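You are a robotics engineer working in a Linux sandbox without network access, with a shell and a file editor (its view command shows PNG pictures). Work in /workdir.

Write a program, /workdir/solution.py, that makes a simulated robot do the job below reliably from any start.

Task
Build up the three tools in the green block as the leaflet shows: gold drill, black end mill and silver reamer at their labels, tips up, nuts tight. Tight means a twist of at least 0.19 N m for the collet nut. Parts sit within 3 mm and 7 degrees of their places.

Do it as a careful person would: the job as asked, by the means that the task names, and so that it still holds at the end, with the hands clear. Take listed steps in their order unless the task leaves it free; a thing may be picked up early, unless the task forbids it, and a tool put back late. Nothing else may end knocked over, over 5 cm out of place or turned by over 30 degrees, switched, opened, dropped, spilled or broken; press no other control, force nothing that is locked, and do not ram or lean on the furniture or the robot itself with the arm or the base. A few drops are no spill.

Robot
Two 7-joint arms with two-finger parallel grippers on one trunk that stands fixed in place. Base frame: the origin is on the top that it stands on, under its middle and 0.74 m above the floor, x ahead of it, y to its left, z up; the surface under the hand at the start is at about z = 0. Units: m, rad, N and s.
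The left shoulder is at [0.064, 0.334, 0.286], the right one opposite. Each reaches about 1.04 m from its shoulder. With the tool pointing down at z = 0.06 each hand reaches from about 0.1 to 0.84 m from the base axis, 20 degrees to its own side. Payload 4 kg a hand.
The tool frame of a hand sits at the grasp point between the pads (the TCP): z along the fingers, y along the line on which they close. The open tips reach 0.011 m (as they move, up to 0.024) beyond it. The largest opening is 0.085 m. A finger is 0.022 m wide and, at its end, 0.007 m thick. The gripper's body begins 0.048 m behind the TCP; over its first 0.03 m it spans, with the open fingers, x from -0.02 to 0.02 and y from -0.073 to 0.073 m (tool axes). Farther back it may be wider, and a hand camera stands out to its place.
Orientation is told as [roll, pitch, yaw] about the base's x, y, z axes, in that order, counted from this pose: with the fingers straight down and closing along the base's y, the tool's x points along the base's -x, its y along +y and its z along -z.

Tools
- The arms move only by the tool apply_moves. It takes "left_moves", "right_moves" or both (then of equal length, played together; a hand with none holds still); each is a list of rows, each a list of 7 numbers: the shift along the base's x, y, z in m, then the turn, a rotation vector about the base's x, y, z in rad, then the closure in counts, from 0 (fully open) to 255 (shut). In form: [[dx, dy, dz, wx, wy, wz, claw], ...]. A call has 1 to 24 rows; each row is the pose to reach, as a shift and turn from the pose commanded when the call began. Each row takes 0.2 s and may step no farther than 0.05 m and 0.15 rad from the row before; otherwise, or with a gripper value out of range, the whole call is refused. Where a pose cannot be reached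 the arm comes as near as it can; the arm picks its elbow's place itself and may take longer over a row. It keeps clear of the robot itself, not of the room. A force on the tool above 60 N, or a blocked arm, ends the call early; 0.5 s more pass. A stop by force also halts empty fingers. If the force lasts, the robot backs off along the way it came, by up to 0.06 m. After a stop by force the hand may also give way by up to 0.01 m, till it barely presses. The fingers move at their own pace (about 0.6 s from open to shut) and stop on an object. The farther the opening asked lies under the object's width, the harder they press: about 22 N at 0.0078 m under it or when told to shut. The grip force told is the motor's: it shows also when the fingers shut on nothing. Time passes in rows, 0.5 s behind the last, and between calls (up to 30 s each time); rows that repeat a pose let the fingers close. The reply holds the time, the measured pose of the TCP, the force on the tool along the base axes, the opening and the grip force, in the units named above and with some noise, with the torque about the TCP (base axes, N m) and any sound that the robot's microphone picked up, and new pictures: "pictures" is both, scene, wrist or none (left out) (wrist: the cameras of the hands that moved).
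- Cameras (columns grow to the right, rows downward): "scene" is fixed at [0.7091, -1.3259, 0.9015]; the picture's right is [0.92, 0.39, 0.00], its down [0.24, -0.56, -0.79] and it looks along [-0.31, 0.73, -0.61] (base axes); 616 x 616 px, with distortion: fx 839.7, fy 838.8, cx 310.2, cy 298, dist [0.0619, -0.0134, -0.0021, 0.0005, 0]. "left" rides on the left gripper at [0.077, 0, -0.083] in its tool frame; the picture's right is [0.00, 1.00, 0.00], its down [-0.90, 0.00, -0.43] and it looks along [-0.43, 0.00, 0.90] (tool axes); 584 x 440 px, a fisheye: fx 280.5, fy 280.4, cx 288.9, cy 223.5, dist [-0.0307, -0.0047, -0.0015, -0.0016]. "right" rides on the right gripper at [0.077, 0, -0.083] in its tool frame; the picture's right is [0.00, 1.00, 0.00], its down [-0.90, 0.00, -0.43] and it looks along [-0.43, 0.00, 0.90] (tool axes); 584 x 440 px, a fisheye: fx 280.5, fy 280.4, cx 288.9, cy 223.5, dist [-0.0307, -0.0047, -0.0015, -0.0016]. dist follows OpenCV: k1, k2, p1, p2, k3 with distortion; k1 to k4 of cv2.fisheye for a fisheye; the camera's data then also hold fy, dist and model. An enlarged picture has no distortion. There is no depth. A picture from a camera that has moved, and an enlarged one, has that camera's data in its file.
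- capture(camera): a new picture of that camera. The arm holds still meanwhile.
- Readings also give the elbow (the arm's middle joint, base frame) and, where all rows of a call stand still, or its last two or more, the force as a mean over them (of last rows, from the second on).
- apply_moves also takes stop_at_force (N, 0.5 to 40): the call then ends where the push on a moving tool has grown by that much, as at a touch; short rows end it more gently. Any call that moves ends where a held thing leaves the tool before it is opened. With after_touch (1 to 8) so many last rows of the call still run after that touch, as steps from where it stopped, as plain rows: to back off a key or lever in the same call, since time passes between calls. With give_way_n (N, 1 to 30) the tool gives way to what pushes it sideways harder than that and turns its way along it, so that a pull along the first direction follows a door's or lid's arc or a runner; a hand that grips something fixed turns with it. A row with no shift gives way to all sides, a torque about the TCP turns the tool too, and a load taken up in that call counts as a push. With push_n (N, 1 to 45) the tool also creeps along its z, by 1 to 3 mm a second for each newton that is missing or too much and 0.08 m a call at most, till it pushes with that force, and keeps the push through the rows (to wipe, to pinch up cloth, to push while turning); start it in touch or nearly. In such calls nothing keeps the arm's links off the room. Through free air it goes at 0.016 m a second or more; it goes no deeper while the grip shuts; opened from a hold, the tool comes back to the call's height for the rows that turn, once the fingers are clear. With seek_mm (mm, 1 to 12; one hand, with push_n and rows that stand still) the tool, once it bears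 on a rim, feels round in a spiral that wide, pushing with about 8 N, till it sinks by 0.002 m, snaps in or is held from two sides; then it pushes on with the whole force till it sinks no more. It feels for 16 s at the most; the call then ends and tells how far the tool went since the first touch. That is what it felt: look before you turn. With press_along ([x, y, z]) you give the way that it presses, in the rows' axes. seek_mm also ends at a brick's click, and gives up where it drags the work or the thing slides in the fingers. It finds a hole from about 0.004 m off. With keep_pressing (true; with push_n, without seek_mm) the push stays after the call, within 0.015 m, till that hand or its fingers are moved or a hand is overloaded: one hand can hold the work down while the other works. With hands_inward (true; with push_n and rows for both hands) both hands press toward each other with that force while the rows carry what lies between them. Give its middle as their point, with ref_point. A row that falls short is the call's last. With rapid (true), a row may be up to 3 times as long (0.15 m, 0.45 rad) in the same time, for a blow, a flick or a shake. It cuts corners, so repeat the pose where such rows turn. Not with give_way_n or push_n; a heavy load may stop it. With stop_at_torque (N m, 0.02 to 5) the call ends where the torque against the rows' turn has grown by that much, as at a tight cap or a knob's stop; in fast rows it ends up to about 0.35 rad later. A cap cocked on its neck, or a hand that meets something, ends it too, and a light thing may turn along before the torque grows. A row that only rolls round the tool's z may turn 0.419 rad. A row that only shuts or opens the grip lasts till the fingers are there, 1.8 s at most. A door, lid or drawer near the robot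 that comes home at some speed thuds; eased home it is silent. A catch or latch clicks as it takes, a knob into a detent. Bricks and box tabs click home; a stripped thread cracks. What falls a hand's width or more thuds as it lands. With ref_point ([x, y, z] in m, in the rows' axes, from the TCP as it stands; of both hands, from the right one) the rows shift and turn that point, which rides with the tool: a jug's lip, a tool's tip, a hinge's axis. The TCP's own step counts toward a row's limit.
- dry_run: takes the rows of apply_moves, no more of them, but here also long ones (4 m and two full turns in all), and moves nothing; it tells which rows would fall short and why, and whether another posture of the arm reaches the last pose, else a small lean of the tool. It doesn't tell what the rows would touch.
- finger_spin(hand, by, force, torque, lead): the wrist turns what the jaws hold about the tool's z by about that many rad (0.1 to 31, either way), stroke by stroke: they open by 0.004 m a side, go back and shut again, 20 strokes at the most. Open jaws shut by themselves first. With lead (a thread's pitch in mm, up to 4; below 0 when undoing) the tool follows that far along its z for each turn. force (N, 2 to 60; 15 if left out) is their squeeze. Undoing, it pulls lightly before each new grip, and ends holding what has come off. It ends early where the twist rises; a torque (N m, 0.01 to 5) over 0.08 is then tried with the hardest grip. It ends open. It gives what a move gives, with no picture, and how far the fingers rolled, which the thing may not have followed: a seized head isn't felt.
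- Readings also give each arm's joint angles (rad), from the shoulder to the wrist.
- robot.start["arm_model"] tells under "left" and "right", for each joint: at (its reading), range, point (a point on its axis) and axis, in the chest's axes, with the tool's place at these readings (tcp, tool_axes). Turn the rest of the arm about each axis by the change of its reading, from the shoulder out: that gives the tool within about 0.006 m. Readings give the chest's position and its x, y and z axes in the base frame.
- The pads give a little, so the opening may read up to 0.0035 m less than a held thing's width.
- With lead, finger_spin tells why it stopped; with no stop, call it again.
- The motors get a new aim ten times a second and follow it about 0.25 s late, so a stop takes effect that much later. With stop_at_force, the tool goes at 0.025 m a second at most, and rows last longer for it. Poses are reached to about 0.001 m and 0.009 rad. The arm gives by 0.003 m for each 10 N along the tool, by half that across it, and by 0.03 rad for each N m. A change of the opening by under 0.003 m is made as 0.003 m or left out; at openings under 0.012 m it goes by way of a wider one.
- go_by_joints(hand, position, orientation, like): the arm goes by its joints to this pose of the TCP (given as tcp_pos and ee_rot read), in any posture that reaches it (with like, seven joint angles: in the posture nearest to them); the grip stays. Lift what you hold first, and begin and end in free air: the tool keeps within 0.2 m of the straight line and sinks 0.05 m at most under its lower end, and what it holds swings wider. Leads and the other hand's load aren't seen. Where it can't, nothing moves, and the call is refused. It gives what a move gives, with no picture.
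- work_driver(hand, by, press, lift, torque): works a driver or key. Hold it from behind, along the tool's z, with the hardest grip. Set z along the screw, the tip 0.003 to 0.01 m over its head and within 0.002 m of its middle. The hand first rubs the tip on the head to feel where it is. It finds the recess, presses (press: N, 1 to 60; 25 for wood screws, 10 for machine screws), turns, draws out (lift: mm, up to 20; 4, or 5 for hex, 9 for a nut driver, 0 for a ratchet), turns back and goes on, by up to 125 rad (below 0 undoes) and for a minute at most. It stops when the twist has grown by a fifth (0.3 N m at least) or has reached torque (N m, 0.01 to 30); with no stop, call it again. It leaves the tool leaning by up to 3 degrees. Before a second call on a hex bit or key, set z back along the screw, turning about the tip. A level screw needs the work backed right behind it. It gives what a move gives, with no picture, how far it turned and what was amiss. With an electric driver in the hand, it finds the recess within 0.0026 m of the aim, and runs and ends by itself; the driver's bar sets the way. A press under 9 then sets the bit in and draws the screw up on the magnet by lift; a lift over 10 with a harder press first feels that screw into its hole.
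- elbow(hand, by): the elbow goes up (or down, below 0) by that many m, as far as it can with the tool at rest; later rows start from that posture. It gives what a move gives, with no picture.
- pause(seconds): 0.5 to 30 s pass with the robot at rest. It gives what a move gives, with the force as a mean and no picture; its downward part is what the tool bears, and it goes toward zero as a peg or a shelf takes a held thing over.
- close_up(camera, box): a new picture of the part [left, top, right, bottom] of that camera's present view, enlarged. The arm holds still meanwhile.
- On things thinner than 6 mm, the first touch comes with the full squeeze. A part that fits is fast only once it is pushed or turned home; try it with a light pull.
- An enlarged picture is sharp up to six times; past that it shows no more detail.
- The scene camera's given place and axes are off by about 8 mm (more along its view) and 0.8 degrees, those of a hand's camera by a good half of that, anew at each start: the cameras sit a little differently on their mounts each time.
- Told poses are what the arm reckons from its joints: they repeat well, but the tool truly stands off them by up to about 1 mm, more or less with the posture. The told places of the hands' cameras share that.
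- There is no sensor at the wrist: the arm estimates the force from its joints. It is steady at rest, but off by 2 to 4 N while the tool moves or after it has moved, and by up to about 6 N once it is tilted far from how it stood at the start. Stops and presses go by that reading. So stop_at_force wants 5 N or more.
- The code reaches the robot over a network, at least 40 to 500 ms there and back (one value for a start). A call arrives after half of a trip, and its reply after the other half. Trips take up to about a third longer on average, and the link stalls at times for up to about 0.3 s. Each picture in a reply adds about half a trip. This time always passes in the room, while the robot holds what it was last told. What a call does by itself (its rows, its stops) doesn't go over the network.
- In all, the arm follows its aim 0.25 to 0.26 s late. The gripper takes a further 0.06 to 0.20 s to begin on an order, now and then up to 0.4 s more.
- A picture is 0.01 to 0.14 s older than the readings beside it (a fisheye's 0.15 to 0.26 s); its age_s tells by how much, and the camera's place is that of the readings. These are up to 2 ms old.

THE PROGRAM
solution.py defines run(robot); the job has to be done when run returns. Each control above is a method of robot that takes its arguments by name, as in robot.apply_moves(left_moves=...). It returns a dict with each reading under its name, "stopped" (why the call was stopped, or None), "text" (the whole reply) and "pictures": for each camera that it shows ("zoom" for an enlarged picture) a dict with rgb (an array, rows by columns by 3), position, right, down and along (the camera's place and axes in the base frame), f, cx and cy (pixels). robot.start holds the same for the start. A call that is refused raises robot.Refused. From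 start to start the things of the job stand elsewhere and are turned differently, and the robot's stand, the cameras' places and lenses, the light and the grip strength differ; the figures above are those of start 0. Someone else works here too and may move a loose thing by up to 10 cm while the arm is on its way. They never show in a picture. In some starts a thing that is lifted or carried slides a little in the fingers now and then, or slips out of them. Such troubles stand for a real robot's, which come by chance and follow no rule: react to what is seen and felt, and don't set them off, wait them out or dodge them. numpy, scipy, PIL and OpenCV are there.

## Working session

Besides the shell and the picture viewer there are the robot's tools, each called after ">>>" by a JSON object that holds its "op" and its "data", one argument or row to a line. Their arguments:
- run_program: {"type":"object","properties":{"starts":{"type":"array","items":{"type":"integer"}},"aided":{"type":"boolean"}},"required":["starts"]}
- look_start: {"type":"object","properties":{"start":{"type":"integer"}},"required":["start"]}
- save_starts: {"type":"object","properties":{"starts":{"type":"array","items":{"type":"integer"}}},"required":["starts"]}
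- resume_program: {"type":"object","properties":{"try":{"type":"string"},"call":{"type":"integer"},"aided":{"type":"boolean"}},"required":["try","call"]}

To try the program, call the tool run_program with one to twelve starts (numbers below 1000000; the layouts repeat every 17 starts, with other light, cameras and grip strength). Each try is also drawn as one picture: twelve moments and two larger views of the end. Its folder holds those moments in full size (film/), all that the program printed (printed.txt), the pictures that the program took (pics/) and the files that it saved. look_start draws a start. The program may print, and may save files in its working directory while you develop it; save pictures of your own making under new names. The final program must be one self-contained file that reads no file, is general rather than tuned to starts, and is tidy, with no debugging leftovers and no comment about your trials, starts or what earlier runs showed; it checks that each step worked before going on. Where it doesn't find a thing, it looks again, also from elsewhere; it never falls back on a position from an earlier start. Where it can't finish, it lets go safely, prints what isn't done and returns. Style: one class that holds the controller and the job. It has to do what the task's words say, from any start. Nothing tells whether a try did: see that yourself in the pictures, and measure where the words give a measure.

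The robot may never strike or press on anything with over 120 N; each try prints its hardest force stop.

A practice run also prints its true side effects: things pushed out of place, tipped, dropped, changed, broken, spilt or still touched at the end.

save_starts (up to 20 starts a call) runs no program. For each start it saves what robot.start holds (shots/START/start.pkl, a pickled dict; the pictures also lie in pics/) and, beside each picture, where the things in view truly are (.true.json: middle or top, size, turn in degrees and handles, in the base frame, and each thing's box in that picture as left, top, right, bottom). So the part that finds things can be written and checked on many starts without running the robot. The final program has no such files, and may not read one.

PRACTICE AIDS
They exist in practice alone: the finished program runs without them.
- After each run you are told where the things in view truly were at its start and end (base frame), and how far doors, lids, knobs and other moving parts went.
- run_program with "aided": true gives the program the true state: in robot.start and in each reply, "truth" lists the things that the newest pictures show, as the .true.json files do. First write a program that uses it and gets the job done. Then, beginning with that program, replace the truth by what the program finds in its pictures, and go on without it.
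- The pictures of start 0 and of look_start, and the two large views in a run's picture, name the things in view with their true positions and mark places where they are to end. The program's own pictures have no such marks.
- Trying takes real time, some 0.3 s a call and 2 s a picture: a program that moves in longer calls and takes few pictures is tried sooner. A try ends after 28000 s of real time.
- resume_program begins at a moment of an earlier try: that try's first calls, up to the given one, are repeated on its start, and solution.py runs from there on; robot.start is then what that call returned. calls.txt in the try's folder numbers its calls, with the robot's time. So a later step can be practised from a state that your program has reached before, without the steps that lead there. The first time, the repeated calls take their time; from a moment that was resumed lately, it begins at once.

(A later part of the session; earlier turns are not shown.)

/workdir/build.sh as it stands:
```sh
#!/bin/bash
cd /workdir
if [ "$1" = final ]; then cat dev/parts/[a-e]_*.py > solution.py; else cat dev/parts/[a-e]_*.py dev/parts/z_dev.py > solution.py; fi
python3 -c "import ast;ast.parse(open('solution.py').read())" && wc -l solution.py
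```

```bash
cd /workdir; cat dev/parts/b_geom.py dev/parts/d_find.py
```

```text
# ---------------------------------------------------------------- geometry

def unit(v):
    return v / (np.linalg.norm(v, axis=-1, keepdims=True) + 1e-12)


def wrap(angle, period=2 * np.pi):
    return (angle + period / 2) % period - period / 2


def grid(*values):
    """Every combination of the values, one to a row."""
    return np.stack(np.meshgrid(*values, indexing="ij"), -1).reshape(-1, len(values))


def about_z(angle):
    return Rotation.from_rotvec(np.multiply.outer(angle, UP)).as_matrix()


def about_y(angle):
    return Rotation.from_rotvec(np.multiply.outer(angle, [0, 1, 0])).as_matrix()


def frame_along(axis, towards=(0.6, 0.8, 1e-3)):
    """Axes, as columns, with z along the axis and x as near to the other direction as can be."""
    y = unit(np.cross(axis, towards) + 1e-9)
    return np.stack([np.cross(y, axis), y, np.broadcast_to(axis, y.shape)], -1)


def on_bench(place, points):
    """Takes points from the frame of a fixture that stands at [x, y, yaw] into the base frame."""
    return np.asarray(points) @ about_z(place[2]).T + place * [1, 1, 0]


def tool_axes(poses):
    return Rotation.from_euler("xyz", np.asarray(poses)[..., 3:]).as_matrix() @ FINGERS_DOWN


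def poses_holding(point, target, angles):
    """Poses with these [roll, pitch, yaw] that bring a point of the tool frame onto the target."""
    poses = np.concatenate([np.zeros_like(angles), angles], -1)
    poses[..., :3] = target - (tool_axes(poses) @ np.asarray(point)[..., None])[..., 0]
    return poses


def raised(poses, height):
    """Poses that are so much higher, by the way that runs along the pads."""
    across = tool_axes(poses)[..., 1]
    way = (UP - across * across[..., 2:]) / (1 - across[..., 2:] ** 2)
    return poses + np.asarray(height)[..., None] * np.concatenate([way, 0 * way], -1)


def tip_reach(opening):
    """How far the finger tips stand beyond the TCP: the fingers swing on links."""
    return np.sqrt(0.0572 ** 2 - (opening / 2 - 0.005) ** 2) - 0.033


def hand_spheres(opening):
    """Rows of [x, y, z, radius] in the tool frame that fill the gripper, its camera and the wrist."""
    y, z = opening / 2, tip_reach(opening)
    finger = [(x, y + dy, z - 0.001, 0.001) for x in (-0.010, 0.010) for dy in (0.001, 0.006)]
    finger += [(x, y + 0.004, z - dz, 0.0045) for x in (-0.007, 0, 0.007) for dz in (0.0045, 0.013)]
    finger += [(x, y + 0.007, z - dz, 0.008) for x in (-0.004, 0.004) for dz in (0.023, 0.034)]
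    knuckle = np.array([(0, y + 0.014, z - 0.051, 0.018), (0, 0.046 + 0.3 * y, -0.075, 0.019)])
    finger = np.vstack([finger, knuckle, knuckle.mean(0)])
    body = [(0, -0.016, -0.076, 0.028), (0, 0.016, -0.076, 0.028), (-0.038, 0, -0.1, 0.022),
            (0.081, 0, -0.099, 0.022), (0.052, 0, -0.11, 0.02), (0, 0, -0.11, 0.041), (0, 0, -0.14, 0.043)]
    body += [(0.055, side, -0.151, 0.025) for side in (-0.027, 0, 0.027)]
    body += [(0, 0, -back, 0.048) for back in (0.175, 0.21, 0.245, 0.28, 0.315)]
    return np.vstack([finger, finger * [1, -1, 1, 1], body])


def sphere_centres(spheres, poses):
    return poses[..., None, :3] + spheres[:, :3] @ np.swapaxes(tool_axes(poses), -1, -2)


def lowest(spheres, poses):
    return (sphere_centres(spheres, poses)[..., 2] - spheres[:, 3]).min(-1)


def box(centre, axes, size):
    """Distance function of a box whose edges lie along the columns of axes."""
    def distance(points):
        beyond = np.abs((points - centre) @ axes) - np.asarray(size) / 2
        return np.linalg.norm(np.maximum(beyond, 0), axis=-1) + np.minimum(beyond.max(-1), 0)
    return distance


def slab(place, size):
    """Distance function of a box that stands on the bench at [x, y, yaw]."""
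    return box(on_bench(place, size[2] / 2 * UP), about_z(place[2]), size)


def slope(place, width):
    """Distance function of the leaning leaflet, with its front edge at [x, y, yaw], and of what is behind it."""
    face = np.array(LEAFLET) * [0, 1, 1]
    axes = frame_along(unit(face), (1, 0, 0))
    return box(on_bench(place, face / 2 + 0.1 * axes[:, 1]), about_z(place[2]) @ axes,
               [width, 0.21, np.linalg.norm(face) + 0.01])


def cylinder(start, end, radius):
    """Distance function of a cylinder with flat ends."""
    start, end = np.asarray(start, float), np.asarray(end, float)

    def distance(points):
        offset = points - (start + end) / 2
        along = offset @ unit(end - start)
        out = np.sqrt(np.maximum((offset ** 2).sum(-1) - along ** 2, 0)) - radius
        past = np.abs(along) - np.linalg.norm(end - start) / 2
        return np.hypot(np.maximum(out, 0), np.maximum(past, 0)) + np.minimum(np.maximum(out, past), 0)
    return distance


def joints_of(shoulder, poses):
    """The arm with its elbow up and its third joint at 0: the other six angles, as the left arm counts them."""
    axes = tool_axes(poses)
    x, y, z = np.moveaxis(poses[..., :3] - WRIST_TO_TCP * axes[..., 2] - shoulder, -1, 0)
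    stretch = (x * x + y * y + z * z - UPPER_ARM ** 2 - FOREARM ** 2) / (2 * UPPER_ARM * FOREARM)
    bend = np.arccos(np.clip(stretch, -1, 1))
    lean = np.arctan2(np.hypot(x, y), z) - np.arctan2(FOREARM * np.sin(bend), UPPER_ARM + FOREARM * np.cos(bend))
    bearing = np.arctan2(y, x)
    hand = np.swapaxes(about_z(bearing) @ about_y(lean + bend), -1, -2) @ axes
    return np.stack([-bearing, lean, bend, np.arctan2(hand[..., 1, 2], hand[..., 0, 2]),
                     np.arccos(hand[..., 2, 2].clip(-1, 1)), np.arctan2(-hand[..., 2, 1], hand[..., 2, 0])], -1)


def poses_of(shoulder, joints):
    """The poses of the tool for such angles, and the places of the elbow."""
    upper_arm = about_z(-joints[..., 0]) @ about_y(joints[..., 1])
    forearm = upper_arm @ about_y(joints[..., 2])
    axes = forearm @ about_z(joints[..., 3]) @ about_y(joints[..., 4]) @ about_z(joints[..., 5] + np.pi)
    elbows = shoulder + UPPER_ARM * upper_arm[..., 2]
    places = elbows + FOREARM * forearm[..., 2] + WRIST_TO_TCP * axes[..., 2]
    return np.concatenate([places, Rotation.from_matrix(axes @ FINGERS_DOWN).as_euler("xyz")], -1), elbows


def room_of(joints):
    """How far the joints are from the ends of their working range, in about the metres that this is worth."""
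    return (np.minimum(joints - JOINT_RANGES[0], JOINT_RANGES[1] - joints) * [0.3, 0.3, 0.3, 0.1, 0.1, 0.1]).min(-1)


# ---------------------------------------------------------------- parts

def length_of(kind):
    return KINDS[kind].profile[-1][0]


def radius_of(kind, height):
    return np.interp(height, *np.transpose(KINDS[kind].profile))


def width_of(part):
    """The width between the pads that hold it."""
    return 2 * radius_of(part.kind, part.grip)


def make_part(kind, foot, axis=UP, hidden=0.0):
    """A round thing; hidden is the length of it that stands in a hole."""
    return SimpleNamespace(kind=kind, foot=np.array(foot, float), axis=np.array(axis, float), hidden=hidden, score=0.0,
                           grip=KINDS[kind].grips[np.searchsorted([-0.9, 0.9], -axis[2])])


def set_in(kind, place, height):
    """A part that stands in the block over this place, with its foot so high."""
    return make_part(kind, [*place[:2], height], hidden=round(max(KINDS[kind].rim - height, 0), 3))


def moved(part, turn, shift):
    part = copy(part)
    part.foot, part.axis = turn @ part.foot + shift, turn @ part.axis
    return part


def middle_of(part):
    return part.foot + part.axis * length_of(part.kind) / 2


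def grip_of(part):
    return part.foot + part.axis * part.grip


def is_lying(part):
    return bool(part.axis[2] < 0.9)


def shape_of(part):
    """Distance functions of the cylinders that a part is made of."""
    profile = KINDS[part.kind].profile
    return [cylinder(part.foot + low * part.axis, part.foot + high * part.axis, max(lower, upper))
            for (low, lower), (high, upper) in zip(profile, profile[1:]) if high > low]


def spheres_of(part):
    """Rows of [x, y, z, radius] that cover a part's surface."""
    ring = about_z(np.radians(np.arange(0, 360, 60)))[:, :, 0] @ frame_along(part.axis).T
    points = [part.foot + height * part.axis + (radius - 0.003) * ring for height, radius in KINDS[part.kind].profile]
    points = np.vstack([*points, np.linspace(part.foot, grip_of(part), 5)])
    return np.c_[points, np.full(len(points), 0.005)]


def best_views(scores, count):
    """The mean over the best few views, so that a view that is blocked does no harm."""
    return np.sort(scores, axis=0)[-count:].mean(0)


def refine(part, views, shift, turn=(), blurs=(0.003, 0.001), weight=0.0):
    """Fits a part to the views. The rows of shift (m) and of turn (rad, about its middle) tell which ways,
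    and about how far, it may be off; weight holds it back where the pictures tell little."""
    shift, turn = np.reshape(shift, (-1, 3)), np.reshape(turn, (-1, 3))
    middle, half = middle_of(part), length_of(part.kind) / 2

    def placed(offsets):
        axes = Rotation.from_rotvec(offsets[:, len(shift):] @ turn).apply(part.axis)
        return middle + offsets[:, :len(shift)] @ shift - half * axes, axes

    def match(offsets, blur):
        scores = [outline_match(part.kind, *placed(offsets), view, blur, part.hidden) for view in views]
        return best_views(scores, 3) - weight * np.log1p(offsets ** 2).sum(1)

    offset = np.zeros(len(shift) + len(turn))
    for step, blur in enumerate(blurs):
        offset = offset + maximise(lambda more: match(offset + more, blur), np.full(len(offset), 0.3 ** step),
                                   2 + len(offset), 40 * len(offset))
    feet, axes = placed(offset[None])
    fitted = copy(part)
    fitted.foot, fitted.axis = feet[0], axes[0]
    fitted.score = match(offset[None], blurs[-1])[0] + weight * np.log1p(offset ** 2).sum()
    return fitted


def scan(kind, rest, spots, views, keep):
    """The best few separate places, over the spots, for a thing that rests in this way."""
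    tilt, height = rest
    hidden = 0.0 if tilt else round(max(length_of(kind) / 2 - height, 0), 3)
    turns = np.radians(np.arange(0, 360, 15)) if 0 < tilt < 3 else [0.0]
    axes = np.repeat(about_z(turns) @ [np.sin(tilt), 0, np.cos(tilt)], len(spots), 0)
    middles = np.tile(spots, (len(turns), 1)) + height * UP
    feet = middles - axes * length_of(kind) / 2
    scores = np.zeros((len(views), len(feet)), np.float32)
    for row, view in zip(scores, views):
        shown = np.flatnonzero(read_pixels(view.seen, project(view, middles)) > 0)
        for first in range(0, len(shown), 4000):
            chunk = shown[first:first + 4000]
            row[chunk] = outline_match(kind, feet[chunk], axes[chunk], view, 0.004, hidden, 24)
    scores, found = best_views(scores, 3), []
    while len(found) < keep and scores.max(initial=0) > 0.05:
        best = scores.argmax()
        part = make_part(kind, feet[best], axes[best], hidden)
        found.append(refine(part, views, 0.002 * np.eye(3)[:2], [0.1 * UP] * bool(tilt), (0.002,)))
        scores[(np.linalg.norm(middles - middles[best], axis=1) < 0.012) & (axes @ axes[best] > 0)] = 0
    return found


def settle(part, views):
    """Fits a part closely to the views, as it rests."""
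    return refine(part, views, 0.001 * np.eye(3)[:2], [0.03 * UP] * is_lying(part), (0.002, 0.001))


def let_lean(part, views):
    """The same for a lying part that may lean on something, which takes more than one view."""
    return refine(part, views, 0.003 * np.eye(3), 0.12 * frame_along(part.axis).T[:2], (0.005, 0.002, 0.001))


def certainty(part, views):
    """How sure it is that a fitted part is there: a real one shows also along the weaker half of its outline.
    A part that leans is more easily matched by chance, and so is a plain cutter: one that stands has to show on both
    sides, one that lies has to stand out as well."""
    edges = [outline_edges(part.kind, part.foot[None], part.axis[None], view, 0.001, part.hidden) for view in views]
    if part.kind in LABELS and not is_lying(part):
        return np.reshape(edges, (len(views), 4, -1))[:, 2:].mean(-1).min(-1).mean() - 0.1
    weaker = np.sort(np.reshape(edges, (len(views), 16, -1)).mean(-1))[:, :8].mean()
    leans = min(abs(np.cos(tilt) - part.axis[2]) for tilt, _ in KINDS[part.kind].rests) > 0.01
    sureness = (part.score + weaker) / 2 - 0.08 * leans
    if part.kind in LABELS:
        return sureness - 0.46 + 0.5 * np.mean([contrast_of(part, view) for view in views])
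    return sureness


def strip_of(cutter, view, heights, sides):
    """The picture's colours at these heights on a cutter, and so far to the side of its axis."""
    across = unit(np.cross(cutter.axis, view.eye - cutter.foot))
    points = cutter.foot + np.outer(heights, cutter.axis)[:, None] + np.outer(sides, across)
    return read_pixels(cv2.GaussianBlur(view.rgb.astype(np.float32), (0, 0), 1), project(view, points)) + 5


def contrast_of(cutter, view):
    """From 0 to 1: how much a lying cutter differs, all along, from what is beside it and beyond its ends."""
    heights = np.linspace(0.1, 0.9, 16) * length_of(cutter.kind)
    strip = np.log(strip_of(cutter, view, heights, [-0.008, *np.linspace(-0.004, 0.004, 7), 0.008]) + 15)
    ends = np.log(strip_of(cutter, view, [-0.008, length_of(cutter.kind) + 0.008], [0]) + 15)
    gaps = np.min([np.abs(strip[:, 1:-1] - other).mean(-1) for other in (strip[:, :1], strip[:, -1:], *ends)], axis=0)
    return np.minimum(gaps.mean(1) / 0.15, 1).mean()


def colour_of(cutter, view):
    """How much a cutter looks like the gold drill, the black end mill and the silver reamer."""
    body, beside = (np.median(strip_of(cutter, view, np.linspace(0.022, 0.068, 24), [-out, out]), axis=(0, 1))
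                    for out in (0.002, 0.012))
    return {"drill": 2 * np.log(body[0] / body[2]), "mill": np.log(beside.sum() / body.sum()), "reamer": 0.0}


def flutes_ahead(cutter, view):
    """Above 0 where the fluted half of a cutter, which changes along its length, is the one that its axis points to."""
    heights = np.linspace(0.1, 0.9, 120) * length_of(cutter.kind)
    strip = np.log(strip_of(cutter, view, heights, np.linspace(-0.004, 0.004, 17)).mean(-1) + 15)
    behind, ahead = ((strip[6:] - strip[:-6]) ** 2).reshape(2, -1).mean(-1) + 1e-6
    return np.log(ahead / behind)


def tip_ahead(cutter, views):
    """The lying cutter, turned end for end if its flutes show at its foot."""
    if sum(flutes_ahead(cutter, view) for view in views) > 0:
        return cutter
    turned = make_part(cutter.kind, cutter.foot + length_of(cutter.kind) * cutter.axis, -cutter.axis)
    return settle(refine(turned, views, 0.004 * turned.axis), views)
```

```bash
cd /workdir; cat dev/parts/c_vision.py; ./build.sh final; awk 'length>120' solution.py; python3 -m pyflakes solution.py 2>&1 | head; grep -n -i -E "truth|open\(|pickle|\.save|start [0-9]|trial|debug" solution.py
```

```text
# ---------------------------------------------------------------- pictures

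def make_view(picture, mount=np.zeros(6), hand=()):
    """A picture with its camera. What the spheres in hand cover is marked as unseen."""
    left, _, right = np.linalg.svd([picture["right"], picture["down"], picture["along"]])
    view = SimpleNamespace(rgb=picture["rgb"], told=(np.array(picture["position"]), left @ right), edges={},
                           focal=np.array([picture["f"], picture.get("fy", picture["f"])]),
                           centre=np.array([picture["cx"], picture["cy"]]),
                           fisheye=picture["dist"] if picture.get("model") == "fisheye" else None)
    set_mount(view, mount)
    view.seen = np.ones(view.rgb.shape[:2], np.float32)
    if view.fisheye is not None:
        rows, columns = np.indices(view.seen.shape)
        view.seen[np.hypot(columns - view.centre[0], rows - view.centre[1]) > view.focal[0]] = 0
    for *centre, radius in hand:
        if (centre - view.eye) @ view.axes[2] > 1.5 * radius:
            ring = about_z(np.linspace(0, 2 * np.pi, 12))[:, 0] @ frame_along(unit(centre - view.eye)).T
            cv2.fillConvexPoly(view.seen, project(view, centre + (radius + 0.002) * ring).astype(np.int32), 0)
    return view


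def set_mount(view, mount):
    """Corrects the told place of a camera by a shift and a turn in its own axes."""
    eye, axes = view.told
    view.eye, view.axes = eye + mount[:3] @ axes, Rotation.from_rotvec(mount[3:]).as_matrix() @ axes


def project(view, points):
    local = (points - view.eye.astype(points.dtype)) @ view.axes.T.astype(points.dtype)
    if view.fisheye is None:
        scale = 1 / np.maximum(local[..., 2], 1e-3)
    else:
        off_axis = np.hypot(local[..., 0], local[..., 1]) + 1e-9
        angle = np.minimum(np.arctan2(off_axis, local[..., 2]), 1.4)
        scale = angle * np.polyval(np.array([*view.fisheye[::-1], 1], points.dtype), angle * angle) / off_axis
    return local[..., :2] * scale[..., None] * view.focal.astype(points.dtype) + view.centre.astype(points.dtype)


def read_pixels(image, pixels):
    flat = pixels.reshape(-1, 2).astype(np.float32)
    padded = np.pad(flat, ((0, 1024 - len(flat) % 1024), (0, 0))).reshape(-1, 1024, 2)
    values = cv2.remap(image, padded, None, cv2.INTER_LINEAR)
    return values.reshape(-1, *image.shape[2:])[:len(flat)].reshape(pixels.shape[:-1] + image.shape[2:])


def agreement(views, images, points):
    """The mean of the views' images at these points in space, over the views that see them."""
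    total = count = 0
    for view, image in zip(views, images):
        pixels = project(view, points)
        seen = read_pixels(view.seen, pixels)
        total, count = total + seen * read_pixels(image, pixels), count + seen
    return total / np.maximum(count, 1)


def carving(views, images, points):
    """Like agreement, but over the three views that give least, so that what is only in line with a thing fades."""
    values = [np.where(read_pixels(view.seen, pixels) > 0.99, read_pixels(image, pixels), np.nan)
              for view, image in zip(views, images) for pixels in [project(view, points)]]
    return np.nansum(np.sort(values, axis=0)[:3], axis=0) / 3


def colour_lead(view, channel):
    """From 0 to 1: how clearly one of red, green and blue leads the other two."""
    rgb = cv2.GaussianBlur(view.rgb.astype(np.float32), (0, 0), 0.7)
    lead = (rgb[..., channel] - np.delete(rgb, channel, -1).max(-1)) / (rgb[..., channel] + 10)
    return np.clip(lead / 0.25, 0, 1)


def paleness(view):
    """The logarithm of the picture's whiteness, without its thin dark print."""
    return 2 * np.log(cv2.morphologyEx(view.rgb.min(-1), cv2.MORPH_CLOSE, np.ones((7, 7))) + np.float32(20))


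def edge_field(view, blur):
    """Sharp edges as vectors of twice their angle, about 1 long whatever their contrast; blur is in radians."""
    if blur not in view.edges:
        focal = view.focal[0]
        sharp = max(0.7, 0.0006 * focal)
        image = cv2.GaussianBlur(np.log(view.rgb.astype(np.float32) + 20), (0, 0), sharp)
        image -= cv2.GaussianBlur(image, (0, 0), 4 * sharp)
        dx, dy = (cv2.Sobel(image, cv2.CV_32F, i, 1 - i, scale=sharp / 8) for i in (1, 0))
        field = np.stack([(dx * dx - dy * dy).mean(-1), 2 * (dx * dy).mean(-1)], -1)
        strength = (dx * dx + dy * dy).mean(-1)
        reach = 2 * int(2 * sharp) + 1
        field *= (view.seen / (cv2.dilate(strength, np.ones((reach, reach))) + 0.011 ** 2))[..., None]
        view.edges[blur] = cv2.GaussianBlur(field, (0, 0), blur * focal) * np.float32(np.hypot(1, blur * focal / sharp))
    return view.edges[blur]


def oddness(view):
    """How much grey patches stand out from what is round them, as small parts do."""
    sharp, usual = cv2.GaussianBlur(view.rgb, (0, 0), 0.7), cv2.medianBlur(view.rgb, 31)
    contrast = np.abs((np.log(sharp + np.float32(20)) - np.log(usual + np.float32(20))).mean(-1))
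    grey = 1 - np.maximum(colour_lead(view, 1), colour_lead(view, 2))
    return cv2.GaussianBlur(np.minimum(contrast, 0.35) * grey, (0, 0), 0.015 * view.focal[0])


def blank_edges(view, slabs):
    """Marks the open edges of boxes on the bench as unseen, so that they are not taken for the outline of a part."""
    corners = grid([-0.5, 0.5], [-0.5, 0.5], [0, 1])
    edges = np.array([np.linspace(*ends, 12) for ends in combinations(corners, 2) if sum(ends[0] != ends[1]) == 1])
    for place, size in slabs:
        lines = on_bench(place, edges * size)
        lines = lines[slab(place, size)(lines[:, 6] + 0.001 * unit(view.eye - lines[:, 6])) > 0]
        cv2.polylines(view.seen, list(np.int32(project(view, lines))), False, 0,
                      round(0.004 * view.focal[0] / view.eye[2]))
    return view


def in_sight(kind, points, sight):
    """Which points, in a thing's own frame, its body leaves open to view from this direction."""
    rays = points + np.multiply.outer(np.geomspace(0.001, 0.08, 24), np.broadcast_to(sight, points.shape))
    wall = np.interp(rays[..., 2], *np.transpose(KINDS[kind].profile), left=0, right=0)
    return ~(np.hypot(rays[..., 0], rays[..., 1]) < wall - 0.0003).any(0)


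@lru_cache(maxsize=None)
def contours(kind, hidden, count):
    """The edges that show on a thing whose lowest part is hidden, as pairs of neighbouring points: so many across
    it, then as many along it. One set for every 4 degrees between its axis and the camera, which is towards +x."""
    profile = np.array(KINDS[kind].profile)
    rings = np.abs(np.diff(np.arctan2(*np.diff(profile, axis=0).T), prepend=np.inf, append=np.inf)) > 0.3
    rings[-1] = kind not in LABELS  # a fluted tip shows none
    points, tangents = [], []
    for height, radius in [*profile[rings], *[(hidden, np.interp(hidden, *profile.T))] * bool(hidden)]:
        ring = about_z(np.arange(0, 2 * np.pi, 0.0005 / radius))
        points.append(ring[:, :, 0] * radius + height * UP)
        tangents.append(ring[:, :, 1])
    for low, high in zip(profile, profile[1:]):
        side = np.linspace(low, high, int((high[0] - low[0]) / 0.0005))
        for sign in (-1, 1):
            points.append(np.c_[0 * side[:, 0], sign * side[:, 1], side[:, 0]])
            tangents.append(np.tile(unit(np.array([0, sign * (high[1] - low[1]), high[0] - low[0]])), (len(side), 1)))
    points, tangents = np.vstack(points), np.vstack(tangents)
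    table = []
    for angle in np.radians(np.arange(0, 181, 4)):
        sight = np.array([np.sin(angle), 0, np.cos(angle)])
        extent = np.linalg.norm(np.cross(tangents, sight), axis=1)
        shown = extent * in_sight(kind, points, sight) * (points[:, 2] >= hidden)
        crosswise = np.abs(tangents[:, 1]) > 0.7 * extent
        lengths = [np.cumsum(shown * group + 1e-9) for group in (crosswise, ~crosswise)]
        chosen = np.hstack([np.searchsorted(run, (np.arange(count) + 0.5) / count * run[-1]) for run in lengths])
        table.append([points[chosen], points[chosen] + 0.0005 * tangents[chosen]])
    return np.array(table, np.float32)


def edge_match(view, points, onward, blur):
    """How well the picture's edges run from each point towards its onward neighbour, from -1 to 1."""
    pixels = project(view, points)
    run = project(view, onward) - pixels
    x, y = run[..., 0], run[..., 1]
    field = read_pixels(edge_field(view, blur), pixels)
    return (field[..., 0] * (y * y - x * x) - field[..., 1] * 2 * x * y) / (x * x + y * y + 1e-9)


def outline_edges(kind, feet, axes, view, blur, hidden, count=64):
    """How well each point of a thing's outline lies on the picture's edges, for each of many places and directions."""
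    sight = unit(view.eye - feet - axes * length_of(kind) * 0.7)
    steps = np.rint(np.degrees(np.arccos(np.clip((sight * axes).sum(-1), -1, 1))) / 4).astype(int)
    frames = frame_along(axes, sight).transpose(0, 2, 1).astype(np.float32)
    points = contours(kind, hidden, count)[steps] @ frames[:, None] + feet[:, None, None].astype(np.float32)
    return edge_match(view, points[:, 0], points[:, 1], blur)


def outline_match(kind, feet, axes, view, blur, hidden=0.0, count=64):
    """The same for the outline as a whole: its edges across and along the thing both have to show.
    A bare cutter has but one short edge across it, which counts for less."""
    across, along = outline_edges(kind, feet, axes, view, blur, hidden, count).reshape(-1, 2, count).mean(-1).T
    if kind in LABELS and not hidden:
        return 0.2 * across + 0.8 * along
    return (across + along) / 2 - 0.3 * np.abs(across - along)


def maximise(score, spread, rounds=6, tries=160):
    """The offset with the best score, by drawing offsets ever closer round the best ones so far."""
    random = np.random.default_rng(0)
    mean, shape = np.zeros(len(spread)), np.diag(spread)
    for _ in range(rounds):
        drawn = np.vstack([mean, mean + random.standard_normal((tries, len(shape))) @ shape])
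        best = drawn[np.argsort(-score(drawn))[:tries // 10]]
        mean = best[:4].mean(0)
        shape = np.linalg.qr(np.vstack([(best - mean) / np.sqrt(len(best)), 0.25 * shape]), mode="r")
    return mean


def find_block(views):
    """The block's [x, y, yaw], roughly, from the largest green patch; None if there is none."""
    points = grid(np.arange(-0.2, 0.9, 0.004), np.arange(-0.8, 0.8, 0.004), [BLOCK[2]]).reshape(275, 400, 3)
    green = np.uint8(agreement(views, [colour_lead(view, 1) for view in views], points) > 0.25)
    green = cv2.morphologyEx(cv2.morphologyEx(green, cv2.MORPH_OPEN, np.ones((2, 2))), cv2.MORPH_CLOSE, np.ones((5, 5)))
    count, labels, stats, _ = cv2.connectedComponentsWithStats(green)
    if count < 2 or stats[1:, 4].max() < 300:
        return None
    centre, size, angle = cv2.minAreaRect(np.float32(points[labels == 1 + stats[1:, 4].argmax()][:, :2]))
    yaw = np.radians(angle + 90 * (size[0] < size[1]))
    outward = centre - SHOULDERS["left" if centre[1] > 0 else "right"][:2]
    return np.array([*centre, yaw + np.pi * (about_z(yaw)[:2, 1] @ outward < 0)])


def sockets_of(block):
    return on_bench(block, [[step * SOCKET_PITCH, 0, BLOCK[2]] for step in (-1, 0, 1)])


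def find_socket(view, centre, yaw, reach):
    """The pixel of a socket's middle, from the green round its steel rim, or None."""
    green = colour_lead(view, 1)
    spokes = about_z(yaw + np.radians(np.r_[40:141:5, 220:321:5]))[:, :, 0]

    def green_at(shifts, radius):
        return read_pixels(green, project(view, centre + np.c_[shifts, 0 * shifts[:, 0]][:, None] + radius * spokes))

    def contrast(shifts, band):
        return (green_at(shifts, SOCKET_RADIUS + band) - green_at(shifts, SOCKET_RADIUS - band)).mean(-1)

    if read_pixels(view.seen, project(view, centre + SOCKET_RADIUS * spokes)).mean() < 0.85:
        return None
    shifts = grid(*[np.arange(-reach, reach, 0.0008)] * 2)
    shift = shifts[np.argmax(contrast(shifts, 0.001) + contrast(shifts, 0.003) + contrast(shifts, 0.006))]
    shift = shift + maximise(lambda more: contrast(shift + more, 0.0005), [0.0006] * 2, 4, 60)
    return project(view, centre + [*shift, 0]) if contrast(shift[None], 0.001)[0] > 0.3 else None


def calibrate(views, block, mount):
    """The block's [x, y, yaw] and the camera's mount that bring the sockets together in all views."""
    values = np.r_[block, mount]

    def misfit(values):
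        sockets, errors = sockets_of(values[:3]), []
        for view, index, pixel in sightings:
            set_mount(view, values[3:])
            errors += [*(project(view, sockets[index]) - pixel) / view.focal * 300]
        return np.r_[errors, values[3:6] * 30, values[6:] * 15]

    for reach in (0.024, 0.004):
        sightings = [(view, index, pixel) for view in views for index, socket in enumerate(sockets_of(values[:3]))
                     if (pixel := find_socket(view, socket, values[2], reach)) is not None]
        if len(sightings) < 6:
            raise RuntimeError("the block's sockets can't be made out")
        values = least_squares(misfit, values, loss="cauchy", f_scale=reach * 100, x_scale=0.001).x
        for view in views:
            set_mount(view, values[3:])
    return values[:3], values[3:]


def fit_panel(views, images, middle, across, along, guesses):
    """[x, y, yaw] and contrast of a rectangular face that is bright in the images, starting from the best guess.
    The face is given by its middle and its two half sides, in the thing's own frame."""
    t = np.linspace(-0.95, 0.95, 10)[:, None]
    sides = [(out, run) for out, run in ((across, along), (along, across)) for out in (out, -np.array(out))]
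    border = np.vstack([np.add(middle, out) + t * run for out, run in sides])
    outward = np.vstack([unit(out + 0 * t) for out, _ in sides])

    def contrast(places, band):
        turned = np.stack([border - band * outward, border + band * outward])[:, None] @ about_z(-places[:, 2])
        points, total = (turned + (places * [1, 1, 0])[:, None]).astype(np.float32), 0
        for view, image in zip(views, images):
            pixels = project(view, points)
            inside, outside = read_pixels(image, pixels)
            total = total + np.clip(inside - outside, -0.7, 0.7) * read_pixels(view.seen, pixels).min(0)
        return total.mean(-1) / len(views)

    place = guesses[np.argmax(contrast(guesses, 0.02))]
    for band in (0.012, 0.004):
        place = place + maximise(lambda more: contrast(place + more, band), [band, band, 8 * band], 4)
    return place, contrast(place[None], 0.008)[0]


def places_round(place, xs, ys, degrees):
    """Every [x, y, yaw] with these shifts and turns from a fixture's place, in its own frame."""
    return on_bench(place, grid(xs, ys, np.radians(degrees))) + place[2] * UP


def fit_block(views, rough):
    """The block's [x, y, yaw], by the three sockets that show in its green top."""
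    green = [colour_lead(view, 1) for view in views]
    ring = SOCKET_RADIUS * about_z(np.radians(np.arange(0, 360, 45)))[:, :, 0]
    rings = np.array([(sockets_of(np.zeros(3))[:, None] + scale * ring).reshape(1, -1, 3) for scale in (1.5, 0.6)])

    def contrast(places):
        points = rings @ about_z(-places[:, 2]) + (places * [1, 1, 0])[:, None]
        outside, inside = agreement(views, green, points.astype(np.float32)).mean(-1)
        return outside - inside

    guesses = places_round(rough, np.arange(-0.12, 0.13, 0.008), np.arange(-0.06, 0.07, 0.008), np.arange(-20, 21, 4))
    place = guesses[np.argmax(contrast(guesses))]
    return place + maximise(lambda more: contrast(place + more), [0.004, 0.004, 0.03], 4)


def read_label(view, block, x):
    """How well each of the labels' words matches the print on the block's side at this x."""
    heights, alongs = grid(np.linspace(0.012, -0.012, 49), np.linspace(-0.043, 0.043, 173)).T
    points = on_bench(block, np.c_[x + alongs, 0 * alongs - BLOCK[1] / 2, LABEL_HEIGHT + heights])
    grey = cv2.GaussianBlur(view.rgb.mean(-1).astype(np.float32), (0, 0), 1)
    label = read_pixels(grey, project(view, points)).reshape(49, 173)
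    ink = cv2.morphologyEx(label, cv2.MORPH_BLACKHAT, np.ones((9, 9)))
    matches = []
    for words in LABELS.values():
        sheet = Image.new("L", (900, 120))
        ImageDraw.Draw(sheet).text((10, 10), words, 255, ImageFont.load_default(70), stroke_width=2)
        sheet = sheet.crop(sheet.getbbox())
        sheet = np.float32(sheet.resize((139, round(139 * sheet.height / sheet.width)), Image.LANCZOS))
        matches.append(cv2.matchTemplate(ink, cv2.GaussianBlur(sheet, (0, 0), 1), cv2.TM_CCOEFF_NORMED).max())
    return np.array(matches)


def best_pairing(scores):
    """For each row, a column of its own, so that the scores add up to the most."""
    return max(permutations(range(len(scores))), key=lambda columns: scores[range(len(scores)), columns].sum())
1614 solution.py
python3.13: No module named pyflakes
```

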